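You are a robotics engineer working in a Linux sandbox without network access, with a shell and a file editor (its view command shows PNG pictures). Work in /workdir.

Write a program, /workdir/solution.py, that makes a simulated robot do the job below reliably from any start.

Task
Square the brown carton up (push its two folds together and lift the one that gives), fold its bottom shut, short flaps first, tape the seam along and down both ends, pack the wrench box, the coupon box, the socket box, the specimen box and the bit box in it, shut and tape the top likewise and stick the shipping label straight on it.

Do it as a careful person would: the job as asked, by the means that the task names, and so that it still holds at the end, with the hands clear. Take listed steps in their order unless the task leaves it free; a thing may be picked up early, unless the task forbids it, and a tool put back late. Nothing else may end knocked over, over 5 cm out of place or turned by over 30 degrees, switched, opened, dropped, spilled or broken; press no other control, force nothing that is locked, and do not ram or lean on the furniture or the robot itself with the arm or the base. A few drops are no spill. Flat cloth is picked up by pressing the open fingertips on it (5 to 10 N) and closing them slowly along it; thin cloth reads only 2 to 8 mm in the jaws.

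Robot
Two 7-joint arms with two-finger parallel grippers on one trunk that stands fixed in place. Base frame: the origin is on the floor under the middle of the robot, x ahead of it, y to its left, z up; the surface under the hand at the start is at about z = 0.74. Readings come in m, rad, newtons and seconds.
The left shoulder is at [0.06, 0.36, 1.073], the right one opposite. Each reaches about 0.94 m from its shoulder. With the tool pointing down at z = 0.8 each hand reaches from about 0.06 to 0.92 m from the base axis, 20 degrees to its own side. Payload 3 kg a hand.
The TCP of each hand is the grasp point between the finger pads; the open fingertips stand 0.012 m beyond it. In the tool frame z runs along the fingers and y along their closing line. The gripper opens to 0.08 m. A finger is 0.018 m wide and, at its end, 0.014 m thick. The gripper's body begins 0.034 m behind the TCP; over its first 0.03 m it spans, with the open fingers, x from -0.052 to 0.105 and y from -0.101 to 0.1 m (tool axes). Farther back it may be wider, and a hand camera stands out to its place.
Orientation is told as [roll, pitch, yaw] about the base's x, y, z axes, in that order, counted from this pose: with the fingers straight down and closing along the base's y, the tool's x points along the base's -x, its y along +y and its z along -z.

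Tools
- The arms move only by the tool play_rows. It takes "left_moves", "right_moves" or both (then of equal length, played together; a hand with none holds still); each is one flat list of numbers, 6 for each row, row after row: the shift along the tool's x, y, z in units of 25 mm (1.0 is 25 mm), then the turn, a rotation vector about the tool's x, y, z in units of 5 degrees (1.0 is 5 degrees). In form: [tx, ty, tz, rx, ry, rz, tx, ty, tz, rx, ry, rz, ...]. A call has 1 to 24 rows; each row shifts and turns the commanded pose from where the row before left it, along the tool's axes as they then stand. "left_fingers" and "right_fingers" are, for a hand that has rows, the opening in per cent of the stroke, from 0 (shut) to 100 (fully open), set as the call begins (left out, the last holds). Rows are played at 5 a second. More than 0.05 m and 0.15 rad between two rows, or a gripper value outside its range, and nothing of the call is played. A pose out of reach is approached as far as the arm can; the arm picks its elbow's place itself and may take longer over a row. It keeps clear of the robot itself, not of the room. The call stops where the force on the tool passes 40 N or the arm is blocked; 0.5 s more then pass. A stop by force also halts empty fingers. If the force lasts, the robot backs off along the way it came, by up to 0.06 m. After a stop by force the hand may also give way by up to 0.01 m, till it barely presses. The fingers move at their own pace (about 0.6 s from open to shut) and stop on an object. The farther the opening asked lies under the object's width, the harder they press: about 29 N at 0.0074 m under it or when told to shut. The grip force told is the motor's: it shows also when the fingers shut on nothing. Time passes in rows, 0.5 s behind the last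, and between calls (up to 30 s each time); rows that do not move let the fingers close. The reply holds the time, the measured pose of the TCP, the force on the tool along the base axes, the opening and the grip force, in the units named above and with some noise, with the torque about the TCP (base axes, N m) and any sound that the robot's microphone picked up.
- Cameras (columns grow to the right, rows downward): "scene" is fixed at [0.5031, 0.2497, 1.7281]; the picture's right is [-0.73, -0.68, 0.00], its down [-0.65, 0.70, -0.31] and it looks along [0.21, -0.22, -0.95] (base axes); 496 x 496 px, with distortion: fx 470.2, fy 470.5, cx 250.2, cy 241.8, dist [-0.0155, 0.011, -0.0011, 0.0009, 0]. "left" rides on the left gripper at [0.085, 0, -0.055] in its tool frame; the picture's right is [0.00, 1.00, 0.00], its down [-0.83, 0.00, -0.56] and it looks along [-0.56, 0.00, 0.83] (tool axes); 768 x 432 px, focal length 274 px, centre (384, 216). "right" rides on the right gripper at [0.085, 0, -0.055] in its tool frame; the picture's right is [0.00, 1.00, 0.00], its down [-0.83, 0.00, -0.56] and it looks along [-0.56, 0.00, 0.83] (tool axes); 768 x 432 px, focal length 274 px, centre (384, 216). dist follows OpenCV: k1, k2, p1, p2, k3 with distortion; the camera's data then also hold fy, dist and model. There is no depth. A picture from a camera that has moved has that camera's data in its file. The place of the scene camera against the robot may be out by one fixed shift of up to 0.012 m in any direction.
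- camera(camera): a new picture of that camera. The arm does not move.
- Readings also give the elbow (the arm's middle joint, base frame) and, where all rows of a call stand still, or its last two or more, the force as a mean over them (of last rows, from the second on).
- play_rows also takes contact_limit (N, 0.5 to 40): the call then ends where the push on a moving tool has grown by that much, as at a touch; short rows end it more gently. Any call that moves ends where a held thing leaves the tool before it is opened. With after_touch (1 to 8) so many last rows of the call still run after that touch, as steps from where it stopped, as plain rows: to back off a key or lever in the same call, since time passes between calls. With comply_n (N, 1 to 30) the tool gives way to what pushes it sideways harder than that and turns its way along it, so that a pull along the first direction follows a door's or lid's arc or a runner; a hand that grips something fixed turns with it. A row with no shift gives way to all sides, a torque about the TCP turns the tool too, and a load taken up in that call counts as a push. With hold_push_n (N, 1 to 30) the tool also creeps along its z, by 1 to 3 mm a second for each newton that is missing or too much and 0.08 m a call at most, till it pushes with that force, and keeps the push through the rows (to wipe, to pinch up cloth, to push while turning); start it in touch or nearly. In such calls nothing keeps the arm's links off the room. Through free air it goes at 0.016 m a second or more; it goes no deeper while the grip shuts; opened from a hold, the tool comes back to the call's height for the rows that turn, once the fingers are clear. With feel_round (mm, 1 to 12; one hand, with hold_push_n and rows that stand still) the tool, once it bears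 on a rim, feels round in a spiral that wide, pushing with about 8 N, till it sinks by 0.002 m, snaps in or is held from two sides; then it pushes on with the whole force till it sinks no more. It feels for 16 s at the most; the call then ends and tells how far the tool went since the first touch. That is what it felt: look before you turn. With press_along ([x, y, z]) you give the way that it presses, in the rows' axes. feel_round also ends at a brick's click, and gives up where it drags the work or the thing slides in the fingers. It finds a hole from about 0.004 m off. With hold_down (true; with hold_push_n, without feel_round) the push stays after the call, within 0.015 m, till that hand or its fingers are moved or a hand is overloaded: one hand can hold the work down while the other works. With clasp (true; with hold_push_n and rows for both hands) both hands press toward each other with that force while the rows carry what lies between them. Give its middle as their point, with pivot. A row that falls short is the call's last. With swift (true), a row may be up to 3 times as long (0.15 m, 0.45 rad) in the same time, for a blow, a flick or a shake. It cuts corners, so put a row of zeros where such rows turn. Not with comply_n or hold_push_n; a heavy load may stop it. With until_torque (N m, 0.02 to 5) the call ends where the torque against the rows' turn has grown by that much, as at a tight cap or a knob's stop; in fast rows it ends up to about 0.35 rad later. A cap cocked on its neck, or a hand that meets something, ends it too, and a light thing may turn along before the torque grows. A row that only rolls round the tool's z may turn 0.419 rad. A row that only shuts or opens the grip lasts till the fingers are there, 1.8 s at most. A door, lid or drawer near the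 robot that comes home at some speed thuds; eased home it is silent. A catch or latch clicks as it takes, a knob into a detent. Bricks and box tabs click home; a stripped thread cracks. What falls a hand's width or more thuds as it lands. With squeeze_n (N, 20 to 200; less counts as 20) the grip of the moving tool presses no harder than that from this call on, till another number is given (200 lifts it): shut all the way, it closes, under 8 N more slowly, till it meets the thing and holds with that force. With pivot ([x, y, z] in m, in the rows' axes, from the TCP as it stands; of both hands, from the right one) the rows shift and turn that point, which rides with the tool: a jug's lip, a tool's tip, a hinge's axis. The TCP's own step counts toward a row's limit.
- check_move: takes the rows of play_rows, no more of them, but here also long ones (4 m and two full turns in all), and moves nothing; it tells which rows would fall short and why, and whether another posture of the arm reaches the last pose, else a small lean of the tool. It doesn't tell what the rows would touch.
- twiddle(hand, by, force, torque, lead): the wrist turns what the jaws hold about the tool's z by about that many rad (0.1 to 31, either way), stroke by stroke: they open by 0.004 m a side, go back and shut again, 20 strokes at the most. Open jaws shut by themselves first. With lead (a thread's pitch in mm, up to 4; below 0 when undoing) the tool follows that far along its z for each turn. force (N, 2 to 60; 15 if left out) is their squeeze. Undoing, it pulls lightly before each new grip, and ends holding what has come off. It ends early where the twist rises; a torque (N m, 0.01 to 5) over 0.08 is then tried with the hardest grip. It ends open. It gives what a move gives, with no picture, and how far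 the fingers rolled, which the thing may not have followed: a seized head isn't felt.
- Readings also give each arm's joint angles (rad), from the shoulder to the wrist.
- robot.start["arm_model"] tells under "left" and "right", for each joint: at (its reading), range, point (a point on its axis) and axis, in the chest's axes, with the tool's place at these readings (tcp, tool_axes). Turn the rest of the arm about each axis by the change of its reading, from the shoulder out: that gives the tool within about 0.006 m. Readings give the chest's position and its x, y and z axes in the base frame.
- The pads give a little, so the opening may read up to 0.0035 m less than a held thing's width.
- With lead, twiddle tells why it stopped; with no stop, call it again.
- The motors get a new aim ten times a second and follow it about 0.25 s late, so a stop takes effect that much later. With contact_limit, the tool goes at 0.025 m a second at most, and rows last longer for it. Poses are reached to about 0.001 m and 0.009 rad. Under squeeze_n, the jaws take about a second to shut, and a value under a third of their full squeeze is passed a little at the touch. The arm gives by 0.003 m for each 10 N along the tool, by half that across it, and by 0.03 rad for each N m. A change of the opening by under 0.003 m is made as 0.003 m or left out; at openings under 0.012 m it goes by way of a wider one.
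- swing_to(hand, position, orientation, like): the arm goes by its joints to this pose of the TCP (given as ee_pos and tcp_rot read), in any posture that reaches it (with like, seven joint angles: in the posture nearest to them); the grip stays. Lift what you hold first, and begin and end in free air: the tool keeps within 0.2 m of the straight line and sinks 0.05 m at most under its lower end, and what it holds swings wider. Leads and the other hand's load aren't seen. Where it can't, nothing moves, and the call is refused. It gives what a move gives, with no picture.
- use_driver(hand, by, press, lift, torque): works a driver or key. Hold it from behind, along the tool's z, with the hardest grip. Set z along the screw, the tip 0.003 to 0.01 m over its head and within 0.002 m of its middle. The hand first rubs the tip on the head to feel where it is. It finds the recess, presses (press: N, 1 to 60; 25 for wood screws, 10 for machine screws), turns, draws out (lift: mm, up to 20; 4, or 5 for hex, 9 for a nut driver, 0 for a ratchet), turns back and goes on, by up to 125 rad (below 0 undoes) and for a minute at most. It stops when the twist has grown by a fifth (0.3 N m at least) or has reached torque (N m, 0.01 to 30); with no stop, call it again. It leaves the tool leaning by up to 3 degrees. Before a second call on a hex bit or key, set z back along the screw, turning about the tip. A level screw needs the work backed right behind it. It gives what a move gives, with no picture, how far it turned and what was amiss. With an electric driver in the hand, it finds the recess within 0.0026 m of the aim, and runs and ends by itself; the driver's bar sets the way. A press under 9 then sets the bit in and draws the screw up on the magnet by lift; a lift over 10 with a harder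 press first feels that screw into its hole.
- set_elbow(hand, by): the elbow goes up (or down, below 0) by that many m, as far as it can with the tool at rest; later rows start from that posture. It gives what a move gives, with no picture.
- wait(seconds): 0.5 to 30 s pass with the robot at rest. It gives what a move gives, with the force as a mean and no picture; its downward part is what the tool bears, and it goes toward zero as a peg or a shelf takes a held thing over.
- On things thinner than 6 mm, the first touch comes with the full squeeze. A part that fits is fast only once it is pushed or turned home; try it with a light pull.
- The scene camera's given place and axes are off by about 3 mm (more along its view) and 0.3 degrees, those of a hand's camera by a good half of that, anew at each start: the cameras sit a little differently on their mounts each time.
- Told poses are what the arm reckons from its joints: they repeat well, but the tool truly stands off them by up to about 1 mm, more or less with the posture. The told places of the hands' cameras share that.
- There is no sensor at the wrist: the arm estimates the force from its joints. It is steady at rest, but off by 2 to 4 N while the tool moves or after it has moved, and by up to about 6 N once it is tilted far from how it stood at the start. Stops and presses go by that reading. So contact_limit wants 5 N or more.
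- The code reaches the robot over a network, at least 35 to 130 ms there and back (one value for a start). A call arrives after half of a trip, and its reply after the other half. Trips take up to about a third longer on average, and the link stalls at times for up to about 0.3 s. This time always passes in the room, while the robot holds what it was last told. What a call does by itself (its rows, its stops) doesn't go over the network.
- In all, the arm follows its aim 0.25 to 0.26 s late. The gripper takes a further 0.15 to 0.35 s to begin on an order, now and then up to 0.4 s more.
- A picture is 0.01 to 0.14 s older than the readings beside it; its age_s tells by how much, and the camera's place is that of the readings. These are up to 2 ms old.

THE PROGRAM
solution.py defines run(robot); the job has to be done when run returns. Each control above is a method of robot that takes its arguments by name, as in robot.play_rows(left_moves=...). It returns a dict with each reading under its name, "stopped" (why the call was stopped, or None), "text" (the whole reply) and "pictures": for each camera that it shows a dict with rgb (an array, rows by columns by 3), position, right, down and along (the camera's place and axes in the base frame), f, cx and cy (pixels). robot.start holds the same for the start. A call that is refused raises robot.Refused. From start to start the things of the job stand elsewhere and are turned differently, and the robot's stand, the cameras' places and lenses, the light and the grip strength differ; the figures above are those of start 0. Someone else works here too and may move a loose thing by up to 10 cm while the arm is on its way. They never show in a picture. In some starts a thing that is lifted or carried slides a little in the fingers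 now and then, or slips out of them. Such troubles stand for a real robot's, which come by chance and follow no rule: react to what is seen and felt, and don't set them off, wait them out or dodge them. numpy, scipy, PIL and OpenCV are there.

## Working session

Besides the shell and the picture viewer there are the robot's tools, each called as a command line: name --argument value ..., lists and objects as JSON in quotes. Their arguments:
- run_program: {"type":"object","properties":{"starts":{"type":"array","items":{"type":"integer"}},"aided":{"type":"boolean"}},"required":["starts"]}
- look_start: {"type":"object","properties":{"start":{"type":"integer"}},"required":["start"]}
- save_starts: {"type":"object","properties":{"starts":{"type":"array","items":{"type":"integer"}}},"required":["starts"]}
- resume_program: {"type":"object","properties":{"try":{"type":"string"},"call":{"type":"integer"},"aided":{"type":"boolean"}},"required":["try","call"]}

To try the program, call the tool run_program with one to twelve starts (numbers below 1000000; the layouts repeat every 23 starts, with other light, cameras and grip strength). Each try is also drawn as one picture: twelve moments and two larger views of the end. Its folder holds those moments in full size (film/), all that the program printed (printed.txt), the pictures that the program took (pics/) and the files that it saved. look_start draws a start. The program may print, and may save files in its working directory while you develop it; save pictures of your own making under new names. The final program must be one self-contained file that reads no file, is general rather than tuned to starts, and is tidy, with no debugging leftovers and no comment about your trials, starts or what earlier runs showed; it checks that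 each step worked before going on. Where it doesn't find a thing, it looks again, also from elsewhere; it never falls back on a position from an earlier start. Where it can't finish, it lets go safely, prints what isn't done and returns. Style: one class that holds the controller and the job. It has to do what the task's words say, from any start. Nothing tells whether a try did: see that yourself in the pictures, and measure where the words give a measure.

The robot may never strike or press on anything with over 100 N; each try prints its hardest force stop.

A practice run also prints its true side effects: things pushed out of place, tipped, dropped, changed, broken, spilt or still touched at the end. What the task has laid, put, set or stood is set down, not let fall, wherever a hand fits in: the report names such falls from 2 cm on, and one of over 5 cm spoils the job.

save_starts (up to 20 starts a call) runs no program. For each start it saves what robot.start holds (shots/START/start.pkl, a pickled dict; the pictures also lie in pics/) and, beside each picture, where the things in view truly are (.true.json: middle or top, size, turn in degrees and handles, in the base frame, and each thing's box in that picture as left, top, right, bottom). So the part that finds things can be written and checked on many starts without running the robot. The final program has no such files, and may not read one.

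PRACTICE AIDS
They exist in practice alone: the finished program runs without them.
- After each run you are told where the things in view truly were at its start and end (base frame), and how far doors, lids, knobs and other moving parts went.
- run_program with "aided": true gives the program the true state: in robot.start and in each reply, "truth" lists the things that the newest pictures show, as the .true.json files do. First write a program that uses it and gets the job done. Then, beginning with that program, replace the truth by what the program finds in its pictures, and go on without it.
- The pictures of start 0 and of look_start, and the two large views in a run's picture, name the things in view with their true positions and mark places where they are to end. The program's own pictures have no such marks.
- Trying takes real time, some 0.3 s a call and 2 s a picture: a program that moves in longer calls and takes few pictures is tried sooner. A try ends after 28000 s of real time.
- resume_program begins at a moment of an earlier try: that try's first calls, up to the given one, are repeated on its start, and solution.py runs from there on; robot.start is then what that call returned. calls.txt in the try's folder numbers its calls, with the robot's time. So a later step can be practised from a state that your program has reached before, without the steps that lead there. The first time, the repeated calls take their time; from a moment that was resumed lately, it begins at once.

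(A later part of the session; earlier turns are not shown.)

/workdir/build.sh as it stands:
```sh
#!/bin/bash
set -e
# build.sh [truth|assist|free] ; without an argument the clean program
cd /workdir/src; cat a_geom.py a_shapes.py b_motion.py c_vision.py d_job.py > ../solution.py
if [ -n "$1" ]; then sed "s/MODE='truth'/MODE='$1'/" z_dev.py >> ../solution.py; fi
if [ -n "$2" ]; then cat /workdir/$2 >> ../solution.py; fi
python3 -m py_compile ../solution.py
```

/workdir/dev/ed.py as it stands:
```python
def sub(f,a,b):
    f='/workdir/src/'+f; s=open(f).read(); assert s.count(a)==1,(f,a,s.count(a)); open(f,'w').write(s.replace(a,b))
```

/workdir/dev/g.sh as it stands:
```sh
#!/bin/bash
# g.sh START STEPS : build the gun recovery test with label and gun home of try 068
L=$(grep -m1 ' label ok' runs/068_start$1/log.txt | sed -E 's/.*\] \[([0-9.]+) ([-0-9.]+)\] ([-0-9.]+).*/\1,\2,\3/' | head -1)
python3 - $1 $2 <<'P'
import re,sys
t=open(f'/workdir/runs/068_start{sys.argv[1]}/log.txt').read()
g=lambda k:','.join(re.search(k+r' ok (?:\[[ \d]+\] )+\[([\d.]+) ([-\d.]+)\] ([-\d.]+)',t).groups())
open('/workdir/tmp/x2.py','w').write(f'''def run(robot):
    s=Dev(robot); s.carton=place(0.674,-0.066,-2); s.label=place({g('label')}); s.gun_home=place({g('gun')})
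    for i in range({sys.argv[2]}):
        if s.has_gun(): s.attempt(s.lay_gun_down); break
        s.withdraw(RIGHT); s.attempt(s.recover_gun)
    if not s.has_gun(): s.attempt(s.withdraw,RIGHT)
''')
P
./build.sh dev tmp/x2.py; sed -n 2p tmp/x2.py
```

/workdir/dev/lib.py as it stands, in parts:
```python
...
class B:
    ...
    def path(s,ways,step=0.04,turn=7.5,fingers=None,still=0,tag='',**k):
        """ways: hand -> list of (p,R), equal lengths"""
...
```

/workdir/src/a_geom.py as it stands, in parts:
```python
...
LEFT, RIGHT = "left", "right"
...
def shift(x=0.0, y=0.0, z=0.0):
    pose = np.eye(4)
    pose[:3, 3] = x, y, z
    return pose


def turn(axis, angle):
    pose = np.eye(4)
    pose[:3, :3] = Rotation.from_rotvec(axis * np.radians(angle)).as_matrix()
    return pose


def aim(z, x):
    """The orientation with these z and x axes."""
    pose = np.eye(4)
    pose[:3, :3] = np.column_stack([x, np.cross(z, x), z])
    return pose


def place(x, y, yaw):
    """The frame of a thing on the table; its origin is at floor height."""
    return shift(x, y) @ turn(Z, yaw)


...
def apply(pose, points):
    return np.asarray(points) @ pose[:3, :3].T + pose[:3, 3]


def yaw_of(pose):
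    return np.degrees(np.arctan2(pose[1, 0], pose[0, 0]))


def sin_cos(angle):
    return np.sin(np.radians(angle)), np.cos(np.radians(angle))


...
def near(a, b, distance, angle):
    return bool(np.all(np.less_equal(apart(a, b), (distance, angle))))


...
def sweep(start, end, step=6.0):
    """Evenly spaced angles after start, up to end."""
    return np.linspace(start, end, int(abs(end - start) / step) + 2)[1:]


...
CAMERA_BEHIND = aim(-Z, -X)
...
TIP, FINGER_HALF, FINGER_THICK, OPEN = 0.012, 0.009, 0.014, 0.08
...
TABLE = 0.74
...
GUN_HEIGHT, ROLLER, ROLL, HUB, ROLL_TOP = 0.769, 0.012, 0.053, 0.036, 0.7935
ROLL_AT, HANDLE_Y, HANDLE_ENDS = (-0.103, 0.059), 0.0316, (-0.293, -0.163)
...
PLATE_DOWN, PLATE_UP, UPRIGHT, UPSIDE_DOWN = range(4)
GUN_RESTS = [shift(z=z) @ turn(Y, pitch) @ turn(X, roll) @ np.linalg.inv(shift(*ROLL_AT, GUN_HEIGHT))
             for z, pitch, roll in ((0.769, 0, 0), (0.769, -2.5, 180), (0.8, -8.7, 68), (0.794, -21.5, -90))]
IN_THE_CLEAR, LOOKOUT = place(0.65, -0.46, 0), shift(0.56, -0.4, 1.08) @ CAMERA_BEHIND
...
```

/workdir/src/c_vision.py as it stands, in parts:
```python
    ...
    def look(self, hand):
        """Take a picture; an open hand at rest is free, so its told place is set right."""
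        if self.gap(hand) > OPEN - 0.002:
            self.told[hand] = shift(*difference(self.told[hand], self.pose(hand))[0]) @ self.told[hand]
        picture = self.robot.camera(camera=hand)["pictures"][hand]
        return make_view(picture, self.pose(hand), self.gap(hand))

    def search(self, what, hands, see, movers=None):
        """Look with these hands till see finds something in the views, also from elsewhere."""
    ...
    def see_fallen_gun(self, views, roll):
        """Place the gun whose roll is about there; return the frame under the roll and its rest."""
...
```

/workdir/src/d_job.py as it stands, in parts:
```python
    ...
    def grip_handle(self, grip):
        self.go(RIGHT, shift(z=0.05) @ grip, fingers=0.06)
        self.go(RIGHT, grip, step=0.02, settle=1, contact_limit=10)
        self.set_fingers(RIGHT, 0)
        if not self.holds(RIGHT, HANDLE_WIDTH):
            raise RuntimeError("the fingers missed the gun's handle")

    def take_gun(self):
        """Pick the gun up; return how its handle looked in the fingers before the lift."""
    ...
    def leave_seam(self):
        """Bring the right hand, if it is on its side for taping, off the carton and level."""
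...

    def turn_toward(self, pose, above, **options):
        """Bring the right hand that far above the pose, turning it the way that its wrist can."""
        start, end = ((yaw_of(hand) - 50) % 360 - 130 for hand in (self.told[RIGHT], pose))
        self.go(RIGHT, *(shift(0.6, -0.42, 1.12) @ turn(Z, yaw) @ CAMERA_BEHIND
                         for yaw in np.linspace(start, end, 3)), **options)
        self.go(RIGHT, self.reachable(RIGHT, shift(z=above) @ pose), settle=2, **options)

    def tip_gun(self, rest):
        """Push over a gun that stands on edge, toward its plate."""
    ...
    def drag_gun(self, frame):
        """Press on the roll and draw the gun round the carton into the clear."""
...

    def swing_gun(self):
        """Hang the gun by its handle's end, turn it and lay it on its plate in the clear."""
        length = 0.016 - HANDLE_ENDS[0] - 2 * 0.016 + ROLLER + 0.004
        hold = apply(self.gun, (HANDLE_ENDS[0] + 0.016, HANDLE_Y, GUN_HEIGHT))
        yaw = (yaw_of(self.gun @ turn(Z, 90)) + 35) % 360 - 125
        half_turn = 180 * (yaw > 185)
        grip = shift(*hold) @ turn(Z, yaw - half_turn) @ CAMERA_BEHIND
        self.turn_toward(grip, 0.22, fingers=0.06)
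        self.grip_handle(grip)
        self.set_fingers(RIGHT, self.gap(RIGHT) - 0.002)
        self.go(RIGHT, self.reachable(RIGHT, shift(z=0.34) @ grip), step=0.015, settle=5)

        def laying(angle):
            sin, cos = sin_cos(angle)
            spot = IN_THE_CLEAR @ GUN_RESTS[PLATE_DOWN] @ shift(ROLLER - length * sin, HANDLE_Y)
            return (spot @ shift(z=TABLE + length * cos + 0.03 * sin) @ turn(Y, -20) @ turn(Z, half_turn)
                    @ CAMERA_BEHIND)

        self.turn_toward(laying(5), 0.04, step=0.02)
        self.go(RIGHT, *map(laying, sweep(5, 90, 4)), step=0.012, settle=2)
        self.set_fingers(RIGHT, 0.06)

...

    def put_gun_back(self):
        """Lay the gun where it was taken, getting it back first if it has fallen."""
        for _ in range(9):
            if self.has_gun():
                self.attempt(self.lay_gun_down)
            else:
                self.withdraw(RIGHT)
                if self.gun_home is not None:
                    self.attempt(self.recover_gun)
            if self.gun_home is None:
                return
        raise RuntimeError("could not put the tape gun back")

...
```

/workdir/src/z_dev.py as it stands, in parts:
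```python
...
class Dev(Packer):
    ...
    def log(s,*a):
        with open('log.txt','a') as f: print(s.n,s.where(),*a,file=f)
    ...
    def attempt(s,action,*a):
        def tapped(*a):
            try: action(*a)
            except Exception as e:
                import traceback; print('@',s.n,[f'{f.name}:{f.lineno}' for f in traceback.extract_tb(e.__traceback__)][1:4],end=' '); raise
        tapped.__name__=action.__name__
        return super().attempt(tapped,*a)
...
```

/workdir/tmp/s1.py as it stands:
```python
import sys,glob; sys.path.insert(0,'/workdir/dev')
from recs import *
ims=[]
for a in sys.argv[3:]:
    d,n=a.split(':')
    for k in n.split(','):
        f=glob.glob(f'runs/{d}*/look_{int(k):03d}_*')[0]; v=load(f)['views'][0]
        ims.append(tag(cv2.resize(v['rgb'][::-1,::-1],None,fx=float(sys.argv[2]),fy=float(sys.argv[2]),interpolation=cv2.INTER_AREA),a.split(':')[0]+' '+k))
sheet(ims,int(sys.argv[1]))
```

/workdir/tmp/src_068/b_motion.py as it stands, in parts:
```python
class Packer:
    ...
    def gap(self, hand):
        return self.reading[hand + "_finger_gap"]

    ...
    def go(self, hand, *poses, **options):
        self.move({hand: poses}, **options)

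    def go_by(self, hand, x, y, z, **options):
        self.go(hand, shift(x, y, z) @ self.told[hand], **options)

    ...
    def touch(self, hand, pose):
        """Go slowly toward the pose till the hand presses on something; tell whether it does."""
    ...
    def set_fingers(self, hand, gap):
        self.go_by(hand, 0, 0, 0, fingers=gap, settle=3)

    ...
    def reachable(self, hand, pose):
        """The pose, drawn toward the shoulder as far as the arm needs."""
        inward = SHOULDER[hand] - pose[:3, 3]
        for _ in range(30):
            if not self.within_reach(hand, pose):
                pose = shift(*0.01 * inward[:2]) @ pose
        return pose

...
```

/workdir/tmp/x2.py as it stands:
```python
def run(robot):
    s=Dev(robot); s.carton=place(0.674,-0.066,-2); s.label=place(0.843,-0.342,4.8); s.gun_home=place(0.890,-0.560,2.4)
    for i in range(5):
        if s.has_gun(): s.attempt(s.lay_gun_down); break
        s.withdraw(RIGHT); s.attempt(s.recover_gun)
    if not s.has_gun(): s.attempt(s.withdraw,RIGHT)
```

resume_program --try "078_start54" --call 119

```text
start 54: the program ran to its end; ended at 575 s after 58 calls; force stops 4, the hardest at 40 N; side effects: sp carton back bottom is still touched; sp carton front bottom is still touched; picture: runs/079_start54/film.png
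truly, at the start (base frame, m): brown carton middle [0.752, -0.014, 0.742], turned -92.0 degrees; wrench box middle [0.783, 0.326, 0.751], turned 4.0 degrees; brown carton inside top [0.71, -0.013, 0.818], turned -92.0 degrees; coupon box middle [0.72, 0.206, 0.752], turned -85.0 degrees; socket box middle [0.625, 0.268, 0.756], turned -79.0 degrees; specimen box middle [0.816, 0.222, 0.755], turned -81.0 degrees; bit box middle [0.883, 0.13, 0.754], turned -111.0 degrees; shipping label middle [0.843, -0.338, 0.815], turned -85.0 degrees; brown carton back bottom flap middle [0.66, -0.161, 0.751], turned to 0.0 degrees (shut 90.0, open 0.0); brown carton back wall middle [0.746, -0.164, 0.751], turned to 178.0 degrees (shut 90.0, open 0.0); brown carton left bottom flap middle [0.671, 0.019, 0.748], turned to 0.0 degrees (shut 90.0, open 0.0); brown carton back top flap middle [0.833, -0.167, 0.751], turned to 0.0 degrees (shut 90.0, open 0.0); label feeder middle [0.876, -0.335, 0.777], turned -85.0 degrees; brown carton left wall middle [0.753, 0.016, 0.748], turned to 2.0 degrees (shut 90.0, open 0.0); brown carton front bottom flap middle [0.666, -0.011, 0.742], turned to 0.0 degrees (shut 90.0, open 0.0); red tape gun middle [0.748, -0.513, 0.769], turned 3.0 degrees
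truly, at the end (base frame, m): brown carton middle [0.669, 0.024, 0.864], turned -173.0 degrees; wrench box middle [0.783, 0.326, 0.751], turned 4.0 degrees; brown carton inside top [0.679, -0.052, 0.906], turned -173.0 degrees; coupon box middle [0.72, 0.206, 0.752], turned -85.0 degrees; socket box middle [0.625, 0.268, 0.756], turned -79.0 degrees; specimen box middle [0.816, 0.222, 0.755], turned -81.0 degrees; bit box middle [0.883, 0.13, 0.754], turned -111.0 degrees; shipping label middle [0.843, -0.338, 0.815], turned -85.0 degrees; brown carton right bottom flap middle [0.607, -0.063, 0.907], turned to 91.1 degrees (shut 90.0, open 0.0); brown carton back bottom flap middle [0.677, -0.093, 0.922], turned to 75.0 degrees (shut 90.0, open 0.0); brown carton front bottom flap middle [0.674, -0.013, 0.922], turned to 75.0 degrees (shut 90.0, open 0.0); brown carton right wall middle [0.569, -0.066, 0.864], turned to 87.4 degrees (shut 90.0, open 0.0); brown carton back wall middle [0.682, -0.129, 0.864], turned to 92.6 degrees (shut 90.0, open 0.0); brown carton left bottom flap middle [0.743, -0.043, 0.908], turned to 90.4 degrees (shut 90.0, open 0.0); brown carton right top flap middle [0.569, -0.066, 0.782], turned to -0.0 degrees (shut 90.0, open 0.0); brown carton left wall middle [0.781, -0.04, 0.864], turned to 87.4 degrees (shut 90.0, open 0.0)
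truly, parts that move: brown carton back bottom flap turns from 90 (shut) to 0 (open) degrees: 0 at the start, 0 to 88.8 on the way, 75 at the end; brown carton back wall turns from 90 (shut) to 0 (open) degrees: 178 at the start, 92.6 to 178 on the way, 92.6 at the end; brown carton left bottom flap turns from 90 (shut) to 0 (open) degrees: 0 at the start, 0 to 90.7 on the way, 90.4 at the end; brown carton back top flap turns from 90 (shut) to 0 (open) degrees: 0 at the start, 0 to 1.4 on the way, 1.3 at the end; brown carton left wall turns from 90 (shut) to 0 (open) degrees: 2 at the start, 2 to 87.4 on the way, 87.4 at the end; brown carton front bottom flap turns from 90 (shut) to 0 (open) degrees: 0 at the start, 0 to 88.6 on the way, 75 at the end; brown carton right bottom flap turns from 90 (shut) to 0 (open) degrees: 91.4 at the start, 91.1 to 91.4 on the way, 91.1 at the end; brown carton right wall turns from 90 (shut) to 0 (open) degrees: 87.4 at the start, 87.4 to 87.4 on the way, 87.4 at the end
5 fallen 0 [0.747 -0.191] -170 None
9 touch:503 stopped in row 13 (right hand): the force on the tool changed by as much as was asked; the
19 fallen 0 [0.636 -0.421] -152 None
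22 grip_handle:970 stopped in row 5 (right hand): the force on the tool passed its limit at 40 N (the reading
@ 22 ['recover_gun:1098', 'swing_gun:1070', 'grip_handle:970'] Trouble in recover_gun: the move was stopped: stopped in row 5 (right hand): the force on the tool passed its limit at 40 N (the readings are from after the stop); the commanded pose is now the measured one
30 fallen 0 [0.637 -0.421] -152 None
33 grip_handle:970 stopped in row 5 (right hand): the force on the tool passed its limit at 40 N (the reading
@ 33 ['recover_gun:1098', 'swing_gun:1070', 'grip_handle:970'] Trouble in recover_gun: the move was stopped: stopped in row 5 (right hand): the force on the tool passed its limit at 40 N (the readings are from after the stop); the commanded pose is now the measured one
41 fallen 0 [0.636 -0.422] -152 None
44 grip_handle:970 stopped in row 5 (right hand): the force on the tool passed its limit at 40 N (the reading
@ 44 ['recover_gun:1098', 'swing_gun:1070', 'grip_handle:970'] Trouble in recover_gun: the move was stopped: stopped in row 5 (right hand): the force on the tool passed its limit at 40 N (the readings are from after the stop); the commanded pose is now the measured one
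52 fallen 0 [0.636 -0.422] -152 None
55 grip_handle:970 stopped in row 5 (right hand): the force on the tool passed its limit at 40 N (the reading
@ 55 ['recover_gun:1098', 'swing_gun:1070', 'grip_handle:970'] Trouble in recover_gun: the move was stopped: stopped in row 5 (right hand): the force on the tool passed its limit at 40 N (the readings are from after the stop); the commanded pose is now the measured one
```

```bash
cd /workdir; sed -n '6,22p' runs/079_start54/log.txt | cut -c1-130; python3 tmp/s1.py 2 0.7 079:17,19,28,30
```

```text
6 turn_toward:1036 356s r e[-0.7 0.2 0.6] F[2 -1 2] g20.2/0 q[-0.2 -0.0 0.1 2.0 0.0 1.2 -1.7]
7 turn_toward:1038 358s r e[-0.4 0.2 0.4] F[4 -1 1] g20.2/0 q[0.0 0.5 0.2 1.5 0.2 1.1 -1.5]
8 drag_gun:1056 367s r e[0.1 0.2 0.6] F[5 -0 2] g20.2/0 q[0.0 0.8 0.2 1.6 0.2 0.7 -1.5]
9 touch:503 370s r e[0.4 0.4 16.8] F[2 1 2] g20.2/0 q[0.0 0.8 0.2 1.6 0.2 0.7 -1.5] stopped in row 13 (right hand): the force on t
10 drag_gun:1060 375s r e[0.4 0.4 0.1] F[4 0 4] g20.3/0 q[-0.2 0.6 0.2 2.0 0.2 0.6 -1.8]
11 drag_gun:1060 378s r e[0.2 0.8 -0.4] F[1 2 3] g20.2/0 q[-0.4 0.6 0.2 2.0 0.2 0.7 -2.0]
12 withdraw:518 380s r e[0.3 0.7 -0.2] F[1 1 4] g35.1/0 q[-0.4 0.6 0.2 2.0 0.2 0.7 -2.0]
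13 withdraw:519 381s r e[0.2 -0.2 -1.0] F[1 -0 0] g35.2/0 q[-0.4 0.5 0.2 2.0 0.2 0.8 -2.0]
14 withdraw:520 383s r e[-0.7 0.2 -0.9] F[3 -0 0] g35.2/0 q[-0.4 0.3 0.2 1.9 0.2 1.1 -1.9]
15 turn_toward:1036 386s r e[-0.5 -0.7 -0.6] F[3 1 1] g80.0/0 q[-0.3 -0.0 0.2 2.0 0.0 1.2 -0.1]
16 turn_toward:1038 388s r e[-0.3 -0.7 -1.1] F[3 -1 1] g80.0/0 q[-0.3 -0.1 0.2 2.2 0.0 1.1 -0.1]
17 recover_gun:1088 look right
18 recover_gun:1090 391s r e[0.5 0.8 -0.2] F[2 1 -0] g80.0/0 q[-0.4 0.2 0.2 1.9 -0.0 1.0 -1.1]
19 recover_gun:1091 look right
20 turn_toward:1036 423s r e[-0.5 -0.2 1.1] F[3 0 0] g60.1/0 q[-0.3 -0.0 0.2 2.0 0.0 1.2 -0.6]
21 turn_toward:1038 425s r e[-0.3 0.6 0.5] F[3 -1 1] g60.1/0 q[-0.2 0.6 0.3 1.4 -0.2 1.1 -0.3]
22 grip_handle:970 427s r e[-0.9 0.4 7.8] F[2 -0 3] g59.8/0 q[-0.1 0.8 0.2 1.5 -0.2 0.9 -0.3] stopped in row 5 (right hand): the f
```

View /workdir/tmp/m.png

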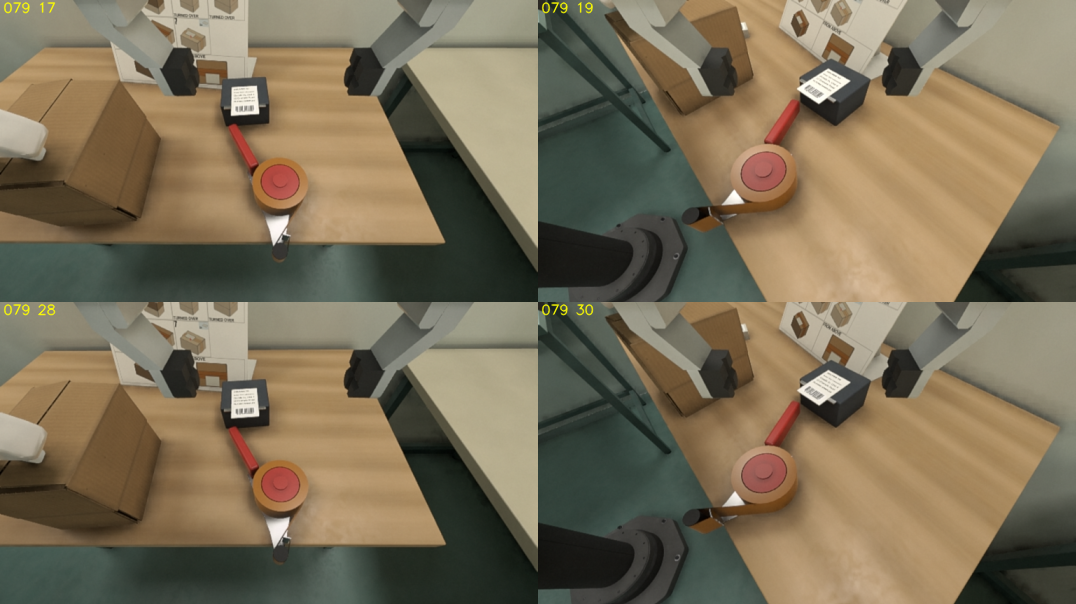

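```bash
cd /workdir; python3 - <<'E'
import sys,re; sys.path.insert(0,'dev')
from ed import sub
s=open('src/d_job.py').read()
a=s.index('    def swing_gun(self):'); b=s.index('    def put_gun_back(self):')
s=s[:a]+'''    def handle_grip(self, x, yaw):
        """The hand pointing down at the handle, turned by that much against the gun."""
        spot = apply(self.gun, (x, HANDLE_Y, GUN_HEIGHT))
        return shift(*spot) @ turn(Z, yaw_of(self.gun) + yaw) @ CAMERA_BEHIND

    def turn_gun(self, rest):
        """Lift the gun and lay it down again with its handle toward the robot."""
        grip = self.handle_grip(-0.188, 0 if -100 < yaw_of(self.gun) < 130 else 180)
        goal = IN_THE_CLEAR @ GUN_RESTS[rest] @ np.linalg.inv(self.gun) @ grip
        self.turn_toward(grip, 0.2, fingers=0.06)
        self.grip_handle(grip)
        self.go_by(RIGHT, 0, 0, 0.15, step=0.02)
        self.turn_toward(goal, 0.05, height=0.92, step=0.02)
        self.touch(RIGHT, shift(z=-0.001) @ goal)
        self.set_fingers(RIGHT, 0.06)

    def swing_gun(self):
        """Hang the gun loosely by its handle's end, turn it round and lay it on its plate."""
        def laying(angle):
            sin, cos = sin_cos(angle)
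            spot = shift(ROLLER - length * sin, HANDLE_Y, TABLE + length * cos + 0.03 * sin)
            return IN_THE_CLEAR @ GUN_RESTS[PLATE_DOWN] @ spot @ turn(Y, -20) @ aim(-Z, X)

        length = ROLLER - HANDLE_ENDS[0] - 0.014
        grip = self.handle_grip(ROLLER - length, 0)
        self.turn_toward(grip, 0.2, fingers=0.06)
        self.grip_handle(grip)
        self.set_fingers(RIGHT, self.gap(RIGHT) - 0.002)
        self.go(RIGHT, shift(0.15, 0, 0.34) @ grip, step=0.015, settle=5)
        self.turn_toward(laying(5), 0.04, step=0.02)
        self.go(RIGHT, *map(laying, sweep(5, 90, 4)), step=0.012, settle=2)
        self.set_fingers(RIGHT, 0.06)

    def recover_gun(self):
        """Look for a fallen gun and take the next step toward holding it again."""
        self.leave_seam()
        self.turn_toward(LOOKOUT, 0, fingers=OPEN)
        roll, views = self.search("the tape gun", [RIGHT], self.see_roll)
        above = shift(roll[0, 3], min(roll[1, 3] - 0.1, -0.3), 1.02) @ turn(Z, 50) @ CAMERA_BEHIND
        self.go(RIGHT, self.reachable(RIGHT, above), settle=2)
        frame, rest = self.see_fallen_gun(views + [self.look(RIGHT)], roll)
        handy = (self.gun_home, IN_THE_CLEAR @ GUN_RESTS[PLATE_DOWN])
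        if any(near(self.gun, spot, 0.08, 30) for spot in handy):
            self.take_gun()
        elif rest in (UPRIGHT, UPSIDE_DOWN):
            self.tip_gun(rest)
        elif not near(frame, IN_THE_CLEAR, 0.07, 180):
            self.drag_gun(frame)
        elif rest == PLATE_UP and abs(yaw_of(frame)) < 30:
            self.swing_gun()
        else:
            self.turn_gun(rest)

'''+s[b:]
open('src/d_job.py','w').write(s)
sub('d_job.py','def turn_toward(self, pose, above, **options):','def turn_toward(self, pose, above, height=1.12, **options):')
sub('d_job.py','shift(0.6, -0.42, 1.12) @ turn(Z, yaw)','shift(0.6, -0.44, height) @ turn(Z, yaw)')
E
dev/g.sh 54 4; sed -n '131,135p' runs/079_start54/calls.txt
```

```text
    s=Dev(robot); s.carton=place(0.674,-0.066,-2); s.label=place(0.843,-0.342,4.8); s.gun_home=place(0.890,-0.560,2.4)
131 379.9 s play_rows
132 381.3 s play_rows
133 382.6 s play_rows
134 386.4 s play_rows
135 387.7 s play_rows
```

resume_program --try "079_start54" --call 133

```text
start 54: the program ran to its end; ended at 521 s after 40 calls; force stops 0; side effects: sp carton back bottom is still touched; sp carton front bottom is still touched; picture: runs/080_start54/film.png
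truly, at the start (base frame, m): brown carton middle [0.752, -0.014, 0.742], turned -92.0 degrees; wrench box middle [0.783, 0.326, 0.751], turned 4.0 degrees; brown carton inside top [0.71, -0.013, 0.818], turned -92.0 degrees; coupon box middle [0.72, 0.206, 0.752], turned -85.0 degrees; socket box middle [0.625, 0.268, 0.756], turned -79.0 degrees; specimen box middle [0.816, 0.222, 0.755], turned -81.0 degrees; bit box middle [0.883, 0.13, 0.754], turned -111.0 degrees; shipping label middle [0.843, -0.338, 0.815], turned -85.0 degrees; brown carton back bottom flap middle [0.66, -0.161, 0.751], turned to 0.0 degrees (shut 90.0, open 0.0); brown carton back wall middle [0.746, -0.164, 0.751], turned to 178.0 degrees (shut 90.0, open 0.0); brown carton left bottom flap middle [0.671, 0.019, 0.748], turned to 0.0 degrees (shut 90.0, open 0.0); brown carton back top flap middle [0.833, -0.167, 0.751], turned to 0.0 degrees (shut 90.0, open 0.0); label feeder middle [0.876, -0.335, 0.777], turned -85.0 degrees; brown carton left wall middle [0.753, 0.016, 0.748], turned to 2.0 degrees (shut 90.0, open 0.0); brown carton front bottom flap middle [0.666, -0.011, 0.742], turned to 0.0 degrees (shut 90.0, open 0.0); red tape gun middle [0.748, -0.513, 0.769], turned 3.0 degrees
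truly, at the end (base frame, m): brown carton middle [0.668, 0.024, 0.864], turned -173.0 degrees; wrench box middle [0.783, 0.326, 0.751], turned 4.0 degrees; brown carton inside top [0.678, -0.052, 0.906], turned -173.0 degrees; coupon box middle [0.72, 0.206, 0.752], turned -85.0 degrees; socket box middle [0.625, 0.268, 0.756], turned -79.0 degrees; specimen box middle [0.816, 0.222, 0.755], turned -81.0 degrees; bit box middle [0.883, 0.13, 0.754], turned -111.0 degrees; shipping label middle [0.843, -0.338, 0.815], turned -85.0 degrees; brown carton right bottom flap middle [0.606, -0.062, 0.907], turned to 91.1 degrees (shut 90.0, open 0.0); brown carton back bottom flap middle [0.676, -0.092, 0.918], turned to 81.7 degrees (shut 90.0, open 0.0); brown carton front bottom flap middle [0.673, -0.013, 0.918], turned to 81.7 degrees (shut 90.0, open 0.0); brown carton right wall middle [0.568, -0.066, 0.864], turned to 87.4 degrees (shut 90.0, open 0.0); brown carton back wall middle [0.681, -0.129, 0.864], turned to 92.6 degrees (shut 90.0, open 0.0); brown carton left bottom flap middle [0.742, -0.043, 0.908], turned to 90.4 degrees (shut 90.0, open 0.0); brown carton right top flap middle [0.568, -0.065, 0.782], turned to -0.0 degrees (shut 90.0, open 0.0); brown carton back top flap middle [0.68, -0.128, 0.778], turned to 1.2 degrees (shut 90.0, open 0.0)
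truly, parts that move: brown carton back bottom flap turns from 90 (shut) to 0 (open) degrees: 0 at the start, 0 to 88.7 on the way, 81.7 at the end; brown carton back wall turns from 90 (shut) to 0 (open) degrees: 178 at the start, 92.6 to 178 on the way, 92.6 at the end; brown carton left bottom flap turns from 90 (shut) to 0 (open) degrees: 0 at the start, 0 to 90.6 on the way, 90.4 at the end; brown carton back top flap turns from 90 (shut) to 0 (open) degrees: 0 at the start, 0 to 1.5 on the way, 1.2 at the end; brown carton left wall turns from 90 (shut) to 0 (open) degrees: 2 at the start, 2 to 87.4 on the way, 87.4 at the end; brown carton front bottom flap turns from 90 (shut) to 0 (open) degrees: 0 at the start, 0 to 88.6 on the way, 81.7 at the end; brown carton right bottom flap turns from 90 (shut) to 0 (open) degrees: 91.3 at the start, 91.1 to 91.3 on the way, 91.1 at the end; brown carton right wall turns from 90 (shut) to 0 (open) degrees: 87.4 at the start, 87.4 to 87.4 on the way, 87.4 at the end
5 fallen 0 [0.636 -0.422] -152 None
16 touch:503 stopped in row 3 (right hand): the force on the tool changed by as much as was asked; the 
26 fallen 0 [0.656 -0.462] -1 None
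m [34 166]
```

```bash
cd /workdir; cat > dev/g2.py <<'E'
import re,sys
tab={}
for a in sys.argv[2:]:
    run,call=a.split(':'); st=run.split('start')[1]
    t=open(f'/workdir/runs/068_start{st}/log.txt').read()
    g=lambda k:tuple(map(float,re.search(k+r' ok (?:\[[ \d]+\] )+\[([\d.]+) ([-\d.]+)\] ([-\d.]+)',t).groups()))
    clock=float(re.search(rf'^{call} ([\d.]+) s',open(f'/workdir/runs/{run}/calls.txt').read(),re.M).group(1))
    tab[clock]=(g('label'),g('gun'))
print(tab)
open('/workdir/tmp/x2.py','w').write(f'''def run(robot):
    tab={tab}; l,g=tab[min(tab,key=lambda c:abs(c-robot.start['clock']))]
    s=Dev(robot); s.carton=place(0.674,-0.066,-2); s.label=place(*l); s.gun_home=place(*g)
    s.attempt(s.put_gun_back)
''')
E
python3 dev/g2.py 0 070_start46:93 073_start35:93 074_start28:93 068_start50:87 068_start47:308; ./build.sh dev tmp/x2.py
```

```text
{211.5: ((0.94, -0.351, -6.8), (0.887, -0.407, 25.3)), 216.2: ((0.894, -0.346, -0.5), (0.889, -0.502, 9.4)), 220.7: ((0.904, -0.291, -0.5), (0.904, -0.52, 16.8)), 206.1: ((0.956, -0.34, 3.4), (0.924, -0.585, -7.9)), 708.3: ((0.895, -0.283, -7.2), (0.918, -0.531, 1.5))}
```

resume_program --try "070_start46" --call 93

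```text
start 46: the program ran to its end; ended at 519 s after 76 calls; force stops 0; side effects: sp carton back bottom is still touched; sp carton front bottom is still touched; sp gun is still touched; picture: runs/081_start46/film.png
truly, at the start (base frame, m): brown carton middle [0.681, -0.005, 0.742], turned -91.0 degrees; wrench box middle [0.759, 0.342, 0.751], turned -6.0 degrees; brown carton inside top [0.639, -0.004, 0.818], turned -91.0 degrees; coupon box middle [0.698, 0.168, 0.752], turned -103.0 degrees; socket box middle [0.621, 0.214, 0.756], turned -81.0 degrees; specimen box middle [0.769, 0.22, 0.755], turned -82.0 degrees; bit box middle [0.856, 0.149, 0.754], turned -96.0 degrees; shipping label middle [0.939, -0.351, 0.815], turned -96.0 degrees; brown carton back bottom flap middle [0.593, -0.154, 0.751], turned to 0.0 degrees (shut 90.0, open 0.0); brown carton back wall middle [0.679, -0.155, 0.751], turned to 178.0 degrees (shut 90.0, open 0.0); brown carton back top flap middle [0.766, -0.156, 0.751], turned to 0.0 degrees (shut 90.0, open 0.0); brown carton left bottom flap middle [0.599, 0.026, 0.748], turned to 0.0 degrees (shut 90.0, open 0.0); red tape gun middle [0.739, -0.422, 0.769], turned 26.0 degrees; brown carton front bottom flap middle [0.595, -0.004, 0.742], turned to 0.0 degrees (shut 90.0, open 0.0); brown carton left wall middle [0.682, 0.025, 0.748], turned to 2.0 degrees (shut 90.0, open 0.0); brown carton front top flap middle [0.768, -0.006, 0.742], turned to 0.0 degrees (shut 90.0, open 0.0)
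truly, at the end (base frame, m): brown carton middle [0.682, 0.011, 0.864], turned 179.0 degrees; wrench box middle [0.759, 0.342, 0.751], turned -6.0 degrees; brown carton inside top [0.681, -0.066, 0.906], turned 179.0 degrees; coupon box middle [0.698, 0.168, 0.752], turned -103.0 degrees; socket box middle [0.621, 0.214, 0.756], turned -81.0 degrees; specimen box middle [0.769, 0.22, 0.755], turned -82.0 degrees; bit box middle [0.856, 0.149, 0.754], turned -96.0 degrees; shipping label middle [0.939, -0.351, 0.815], turned -96.0 degrees; brown carton right bottom flap middle [0.609, -0.066, 0.907], turned to 91.3 degrees (shut 90.0, open 0.0); brown carton back bottom flap middle [0.674, -0.106, 0.923], turned to 73.1 degrees (shut 90.0, open 0.0); brown carton front bottom flap middle [0.682, -0.026, 0.923], turned to 74.1 degrees (shut 90.0, open 0.0); red tape gun middle [0.669, -0.457, 0.767], turned -145.0 degrees; brown carton right wall middle [0.571, -0.064, 0.864], turned to 87.5 degrees (shut 90.0, open 0.0); brown carton back wall middle [0.673, -0.142, 0.864], turned to 92.5 degrees (shut 90.0, open 0.0); brown carton left bottom flap middle [0.746, -0.066, 0.907], turned to 92.2 degrees (shut 90.0, open 0.0); brown carton right top flap middle [0.571, -0.063, 0.782], turned to -0.0 degrees (shut 90.0, open 0.0)
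truly, parts that move: brown carton back bottom flap turns from 90 (shut) to 0 (open) degrees: 0 at the start, -2.2 to 89.1 on the way, 73.1 at the end; brown carton back wall turns from 90 (shut) to 0 (open) degrees: 178 at the start, 45 to 178 on the way, 92.5 at the end; brown carton back top flap turns from 90 (shut) to 0 (open) degrees: 0 at the start, 0 to 6.9 on the way, 1.5 at the end; brown carton left bottom flap turns from 90 (shut) to 0 (open) degrees: 0 at the start, 0 to 153.2 on the way, 92.2 at the end; brown carton front bottom flap turns from 90 (shut) to 0 (open) degrees: 0 at the start, 0 to 89.2 on the way, 74.1 at the end; brown carton left wall turns from 90 (shut) to 0 (open) degrees: 2 at the start, 2 to 135 on the way, 87.5 at the end; brown carton front top flap turns from 90 (shut) to 0 (open) degrees: 0 at the start, 0 to 0.7 on the way, 0.5 at the end; brown carton left top flap turns from 90 (shut) to 0 (open) degrees: 0 at the start, 0 to 0 on the way, -0 at the end
G0; 5 fallen 1 [0.767 -0.355] -112 None
9 touch:503 stopped in row 16 (right hand): the force on the tool changed by as much as was asked; the
18 fallen 1 [0.656 -0.457] -109 None
@ 23 ['recover_gun:1113', 'turn_gun:1072', 'grip_handle:974'] Trouble in recover_gun: the fingers missed the gun's handle
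24 lay_gun_down:1010 stopped in row 4 (right hand): the held thing left the tool; the commanded pose is now the
@ 24 ['lay_gun_down:1010', 'go:487', 'move:450'] Trouble in lay_gun_down: the move was stopped: stopped in row 4 (right hand): the held thing left the tool; the commanded pose is now the measured one
32 fallen 1 [0.645 -0.462] -128 None
36 grip_handle:971 stopped in row 2 (right hand): the force on the tool changed by as much as was asked; the 
@ 36 ['recover_gun:1113', 'turn_gun:1072', 'grip_handle:971'] Trouble in recover_gun: the move was stopped: stopped in row 2 (right hand): the force on the tool changed by as much as was asked; the commanded pose now lies on the row's line, as far along as the tool got
44 fallen 1 [0.646 -0.461] -129 None
@ 49 ['recover_gun:1113', 'turn_gun:1072', 'grip_handle:974'] Trouble in recover_gun: the fingers missed the gun's handle
50 lay_gun_down:1010 stopped in row 3 (right hand): the held thing left the tool; the commanded pose is now the
@ 50 ['lay_gun_down:1010', 'go:487', 'move:450'] Trouble in lay_gun_down: the move was stopped: stopped in row 3 (right hand): the held thing left the tool; the commanded pose is now the measured one
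58 fallen 1 [0.638 -0.469] -139 None
@ 63 ['recover_gun:1113', 'turn_gun:1072', 'grip_handle:974'] Trouble in recover_gun: the fingers missed the gun's handle
64 lay_gun_down:1010 stopped in row 3 (right hand): the held thing left the tool; the commanded pose is now the
@ 64 ['lay_gun_down:1010', 'go:487', 'move:450'] Trouble in lay_gun_down: the move was stopped: stopped in row 3 (right hand): the held thing left the tool; the commanded pose is now the measured one
72 fallen 1 [0.633 -0.470] -143 None
76 grip_handle:971 stopped in row 2 (right hand): the force on the tool changed by as much as was asked; the 
@ 76 ['recover_gun:1113', 'turn_gun:1072', 'grip_handle:971'] Trouble in recover_gun: the move was stopped: stopped in row 2 (right hand): the force on the tool changed by as much as was asked; the commanded pose now lies on the row's line, as far along as the tool got
@ 76 ['put_gun_back:1658', 'put_gun_back:1126'] Trouble in put_gun_back: could not put the tape gun back
```

resume_program --try "073_start35" --call 93

```text
start 35: the program ran to its end; ended at 727 s after 105 calls; force stops 1, the hardest at 42 N; side effects: sp carton back bottom is still touched; sp carton front bottom is still touched; picture: runs/082_start35/film.png
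truly, at the start (base frame, m): brown carton middle [0.72, -0.01, 0.742], turned -90.0 degrees; wrench box middle [0.755, 0.295, 0.751], turned 1.0 degrees; brown carton inside top [0.678, -0.01, 0.818], turned -90.0 degrees; coupon box middle [0.71, 0.195, 0.752], turned -92.0 degrees; socket box middle [0.625, 0.195, 0.756], turned -87.0 degrees; specimen box middle [0.79, 0.195, 0.755], turned -86.0 degrees; bit box middle [0.87, 0.195, 0.754], turned -93.0 degrees; shipping label middle [0.893, -0.345, 0.815], turned -90.0 degrees; brown carton back bottom flap middle [0.634, -0.16, 0.751], turned to 0.0 degrees (shut 90.0, open 0.0); brown carton back wall middle [0.72, -0.16, 0.751], turned to 178.0 degrees (shut 90.0, open 0.0); brown carton back top flap middle [0.806, -0.16, 0.751], turned to 0.0 degrees (shut 90.0, open 0.0); brown carton front bottom flap middle [0.634, -0.01, 0.742], turned to 0.0 degrees (shut 90.0, open 0.0); brown carton left bottom flap middle [0.638, 0.02, 0.748], turned to 0.0 degrees (shut 90.0, open 0.0); brown carton left wall middle [0.72, 0.02, 0.748], turned to 2.0 degrees (shut 90.0, open 0.0); brown carton front top flap middle [0.806, -0.01, 0.742], turned to 0.0 degrees (shut 90.0, open 0.0); red tape gun middle [0.744, -0.476, 0.769], turned 10.0 degrees
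truly, at the end (base frame, m): brown carton middle [0.684, -0.013, 0.864], turned 174.0 degrees; wrench box middle [0.755, 0.295, 0.751], turned 1.0 degrees; brown carton inside top [0.676, -0.089, 0.906], turned 174.0 degrees; coupon box middle [0.71, 0.195, 0.752], turned -92.0 degrees; socket box middle [0.625, 0.195, 0.756], turned -87.0 degrees; specimen box middle [0.79, 0.195, 0.755], turned -86.0 degrees; bit box middle [0.87, 0.195, 0.754], turned -93.0 degrees; shipping label middle [0.893, -0.349, 0.815], turned -89.0 degrees; brown carton right bottom flap middle [0.606, -0.083, 0.906], turned to 92.8 degrees (shut 90.0, open 0.0); brown carton front bottom flap middle [0.68, -0.05, 0.919], turned to 79.2 degrees (shut 90.0, open 0.0); brown carton right wall middle [0.568, -0.079, 0.864], turned to 88.7 degrees (shut 90.0, open 0.0); brown carton back bottom flap middle [0.669, -0.128, 0.916], turned to 84.4 degrees (shut 90.0, open 0.0); red tape gun middle [0.856, -0.257, 0.805], turned -146.0 degrees; brown carton back wall middle [0.666, -0.166, 0.864], turned to 91.3 degrees (shut 90.0, open 0.0); brown carton left bottom flap middle [0.743, -0.095, 0.906], turned to 92.6 degrees (shut 90.0, open 0.0); brown carton right top flap middle [0.569, -0.078, 0.781], turned to -0.0 degrees (shut 90.0, open 0.0)
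truly, parts that move: brown carton back bottom flap turns from 90 (shut) to 0 (open) degrees: 0 at the start, 0 to 90 on the way, 84.4 at the end; brown carton back wall turns from 90 (shut) to 0 (open) degrees: 178 at the start, 90.1 to 178 on the way, 91.3 at the end; brown carton back top flap turns from 90 (shut) to 0 (open) degrees: 0 at the start, 0 to 2.3 on the way, 1.9 at the end; brown carton front bottom flap turns from 90 (shut) to 0 (open) degrees: 0 at the start, 0 to 90.3 on the way, 79.2 at the end; brown carton left bottom flap turns from 90 (shut) to 0 (open) degrees: 0 at the start, 0 to 93.1 on the way, 92.6 at the end; brown carton left wall turns from 90 (shut) to 0 (open) degrees: 2 at the start, 2 to 89.4 on the way, 89.3 at the end; brown carton front top flap turns from 90 (shut) to 0 (open) degrees: 0 at the start, -0.2 to 0.8 on the way, 0.6 at the end; brown carton right bottom flap turns from 90 (shut) to 0 (open) degrees: 93.3 at the start, 92.8 to 93.3 on the way, 92.8 at the end
G0; 5 fallen 2 [0.899 -0.195] 165 None
8 tip_gun:1047 the right forearm leant on something, up to 26 N
9 tip_gun:1048 the right forearm leant on something, up to 26 N
18 fallen 2 [0.857 -0.220] 95 None
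21 tip_gun:1047 stopped in row 5 (right hand): the force on the tool changed by as much as was asked; the 
@ 21 ['recover_gun:1107', 'tip_gun:1047', 'go:487'] Trouble in recover_gun: the move was stopped: stopped in row 5 (right hand): the force on the tool changed by as much as was asked; the commanded pose now lies on the row's line, as far along as the tool got
29 fallen 2 [0.850 -0.240] 176 None
33 tip_gun:1048 stopped in row 10 (right hand): the force on the tool passed its limit at 42 N (the readin
@ 33 ['recover_gun:1107', 'tip_gun:1048', 'go:487'] Trouble in recover_gun: the move was stopped: stopped in row 10 (right hand): the force on the tool passed its limit at 42 N (the readings are from after the stop); the commanded pose is now the measured one
41 fallen 3 [0.871 -0.269] -134 None
53 fallen 3 [0.870 -0.267] -134 None
65 fallen 3 [0.871 -0.269] -134 None
77 fallen 3 [0.870 -0.269] -135 None
89 fallen 3 [0.870 -0.268] -134 None
101 fallen 3 [0.869 -0.266] -133 None
@ 105 ['put_gun_back:1658', 'put_gun_back:1126'] Trouble in put_gun_back: could not put the tape gun back
```

resume_program --try "074_start28" --call 93

```text
start 28: the program ran to its end; ended at 425 s after 51 calls; force stops 0; side effects: sp carton back bottom is still touched; sp carton front bottom is still touched; picture: runs/083_start28/film.png
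truly, at the start (base frame, m): brown carton middle [0.705, -0.013, 0.742], turned -102.0 degrees; wrench box middle [0.825, 0.312, 0.751], turned -19.0 degrees; brown carton inside top [0.664, -0.004, 0.818], turned -102.0 degrees; coupon box middle [0.706, 0.184, 0.752], turned -81.0 degrees; socket box middle [0.621, 0.253, 0.756], turned -85.0 degrees; specimen box middle [0.772, 0.208, 0.755], turned -93.0 degrees; bit box middle [0.861, 0.204, 0.754], turned -105.0 degrees; shipping label middle [0.908, -0.29, 0.815], turned -90.0 degrees; brown carton back bottom flap middle [0.59, -0.142, 0.751], turned to 0.0 degrees (shut 90.0, open 0.0); brown carton right bottom flap middle [0.588, -0.173, 0.744], turned to -0.0 degrees (shut 90.0, open 0.0); brown carton back wall middle [0.675, -0.16, 0.751], turned to 178.0 degrees (shut 90.0, open 0.0); brown carton back top flap middle [0.76, -0.177, 0.751], turned to 0.0 degrees (shut 90.0, open 0.0); brown carton front bottom flap middle [0.621, 0.005, 0.742], turned to 0.0 degrees (shut 90.0, open 0.0); brown carton left bottom flap middle [0.63, 0.033, 0.748], turned to 0.0 degrees (shut 90.0, open 0.0); brown carton left wall middle [0.711, 0.017, 0.748], turned to 2.0 degrees (shut 90.0, open 0.0); brown carton front top flap middle [0.79, -0.03, 0.742], turned to 0.0 degrees (shut 90.0, open 0.0)
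truly, at the end (base frame, m): brown carton middle [0.675, 0.014, 0.864], turned -178.0 degrees; wrench box middle [0.825, 0.312, 0.751], turned -19.0 degrees; brown carton inside top [0.678, -0.063, 0.906], turned -178.0 degrees; coupon box middle [0.706, 0.184, 0.752], turned -81.0 degrees; socket box middle [0.621, 0.253, 0.756], turned -85.0 degrees; specimen box middle [0.772, 0.208, 0.755], turned -93.0 degrees; bit box middle [0.861, 0.204, 0.754], turned -105.0 degrees; shipping label middle [0.908, -0.29, 0.815], turned -90.0 degrees; brown carton right bottom flap middle [0.606, -0.067, 0.907], turned to 92.2 degrees (shut 90.0, open 0.0); brown carton back bottom flap middle [0.673, -0.102, 0.915], turned to 85.8 degrees (shut 90.0, open 0.0); brown carton front bottom flap middle [0.677, -0.024, 0.915], turned to 86.3 degrees (shut 90.0, open 0.0); brown carton right wall middle [0.568, -0.067, 0.864], turned to 87.4 degrees (shut 90.0, open 0.0); brown carton back wall middle [0.674, -0.14, 0.864], turned to 92.6 degrees (shut 90.0, open 0.0); brown carton left bottom flap middle [0.743, -0.059, 0.908], turned to 90.5 degrees (shut 90.0, open 0.0); brown carton right top flap middle [0.568, -0.067, 0.781], turned to 0.0 degrees (shut 90.0, open 0.0); brown carton back top flap middle [0.674, -0.139, 0.778], turned to 1.7 degrees (shut 90.0, open 0.0)
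truly, parts that move: brown carton back bottom flap turns from 90 (shut) to 0 (open) degrees: 0 at the start, -2.3 to 89.7 on the way, 85.8 at the end; brown carton right bottom flap turns from 90 (shut) to 0 (open) degrees: -0 at the start, -0 to 152.9 on the way, 92.2 at the end; brown carton back wall turns from 90 (shut) to 0 (open) degrees: 178 at the start, 45 to 178 on the way, 92.6 at the end; brown carton back top flap turns from 90 (shut) to 0 (open) degrees: 0 at the start, 0 to 3 on the way, 1.7 at the end; brown carton front bottom flap turns from 90 (shut) to 0 (open) degrees: 0 at the start, 0 to 89.9 on the way, 86.3 at the end; brown carton left bottom flap turns from 90 (shut) to 0 (open) degrees: 0 at the start, 0 to 150.1 on the way, 90.5 at the end; brown carton left wall turns from 90 (shut) to 0 (open) degrees: 2 at the start, 2 to 135 on the way, 87.4 at the end; brown carton front top flap turns from 90 (shut) to 0 (open) degrees: 0 at the start, 0 to 1.4 on the way, 0.6 at the end
G0; 5 fallen 0 [0.808 -0.182] -135 None
9 touch:503 stopped in row 10 (right hand): the force on the tool changed by as much as was asked; the
19 fallen 0 [0.645 -0.460] -137 None
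40 fallen 0 [0.647 -0.462] -0 None
m [35 156]
```

resume_program --try "068_start50" --call 87

```text
start 50: the program ran to its end; ended at 397 s after 52 calls; force stops 0; side effects: sp carton back bottom is still touched; sp carton front bottom is still touched; picture: runs/084_start50/film.png
truly, at the start (base frame, m): brown carton middle [0.717, -0.027, 0.742], turned -96.0 degrees; wrench box middle [0.71, 0.318, 0.751], turned 29.0 degrees; brown carton inside top [0.675, -0.023, 0.818], turned -96.0 degrees; coupon box middle [0.7, 0.163, 0.752], turned -99.0 degrees; socket box middle [0.597, 0.169, 0.756], turned -92.0 degrees; specimen box middle [0.789, 0.174, 0.755], turned -96.0 degrees; bit box middle [0.867, 0.165, 0.754], turned -54.0 degrees; shipping label middle [0.958, -0.336, 0.815], turned -86.0 degrees; brown carton back bottom flap middle [0.615, -0.167, 0.751], turned to 0.0 degrees (shut 90.0, open 0.0); brown carton back wall middle [0.701, -0.176, 0.751], turned to 178.0 degrees (shut 90.0, open 0.0); brown carton front bottom flap middle [0.631, -0.018, 0.742], turned to 0.0 degrees (shut 90.0, open 0.0); brown carton left bottom flap middle [0.638, 0.011, 0.748], turned to 0.0 degrees (shut 90.0, open 0.0); brown carton back top flap middle [0.787, -0.185, 0.751], turned to 0.0 degrees (shut 90.0, open 0.0); brown carton left wall middle [0.72, 0.003, 0.748], turned to 2.0 degrees (shut 90.0, open 0.0); brown carton front top flap middle [0.803, -0.036, 0.742], turned to 0.0 degrees (shut 90.0, open 0.0); brown carton left top flap middle [0.802, -0.006, 0.748], turned to 0.0 degrees (shut 90.0, open 0.0)
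truly, at the end (base frame, m): brown carton middle [0.675, 0.01, 0.864], turned 179.0 degrees; wrench box middle [0.71, 0.318, 0.751], turned 29.0 degrees; brown carton inside top [0.674, -0.067, 0.906], turned 179.0 degrees; coupon box middle [0.7, 0.163, 0.752], turned -99.0 degrees; socket box middle [0.597, 0.169, 0.756], turned -92.0 degrees; specimen box middle [0.789, 0.174, 0.755], turned -96.0 degrees; bit box middle [0.867, 0.165, 0.754], turned -54.0 degrees; shipping label middle [0.958, -0.336, 0.815], turned -86.0 degrees; brown carton right bottom flap middle [0.602, -0.068, 0.908], turned to 91.0 degrees (shut 90.0, open 0.0); brown carton back bottom flap middle [0.667, -0.106, 0.917], turned to 83.4 degrees (shut 90.0, open 0.0); brown carton front bottom flap middle [0.674, -0.028, 0.917], turned to 82.7 degrees (shut 90.0, open 0.0); brown carton right wall middle [0.564, -0.065, 0.864], turned to 87.4 degrees (shut 90.0, open 0.0); brown carton back wall middle [0.666, -0.144, 0.864], turned to 92.6 degrees (shut 90.0, open 0.0); brown carton left bottom flap middle [0.739, -0.067, 0.906], turned to 93.1 degrees (shut 90.0, open 0.0); brown carton right top flap middle [0.564, -0.065, 0.781], turned to -0.0 degrees (shut 90.0, open 0.0); brown carton back top flap middle [0.666, -0.143, 0.778], turned to 1.7 degrees (shut 90.0, open 0.0)
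truly, parts that move: brown carton back bottom flap turns from 90 (shut) to 0 (open) degrees: 0 at the start, -2.2 to 89.6 on the way, 83.4 at the end; brown carton back wall turns from 90 (shut) to 0 (open) degrees: 178 at the start, 45 to 178 on the way, 92.6 at the end; brown carton front bottom flap turns from 90 (shut) to 0 (open) degrees: 0 at the start, 0 to 89.8 on the way, 82.7 at the end; brown carton left bottom flap turns from 90 (shut) to 0 (open) degrees: 0 at the start, 0 to 154.5 on the way, 93.1 at the end; brown carton back top flap turns from 90 (shut) to 0 (open) degrees: 0 at the start, 0 to 3.3 on the way, 1.7 at the end; brown carton left wall turns from 90 (shut) to 0 (open) degrees: 2 at the start, 2 to 135 on the way, 87.4 at the end; brown carton front top flap turns from 90 (shut) to 0 (open) degrees: 0 at the start, 0 to 1.2 on the way, 0.6 at the end; brown carton left top flap turns from 90 (shut) to 0 (open) degrees: 0 at the start, 0 to 0 on the way, -0 at the end
G32; 6 fallen 0 [0.670 -0.201] -172 None
10 touch:503 stopped in row 10 (right hand): the force on the tool changed by as much as was asked; the
20 fallen 0 [0.641 -0.452] -160 None
41 fallen 0 [0.650 -0.462] -1 None
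m [37 162]
```

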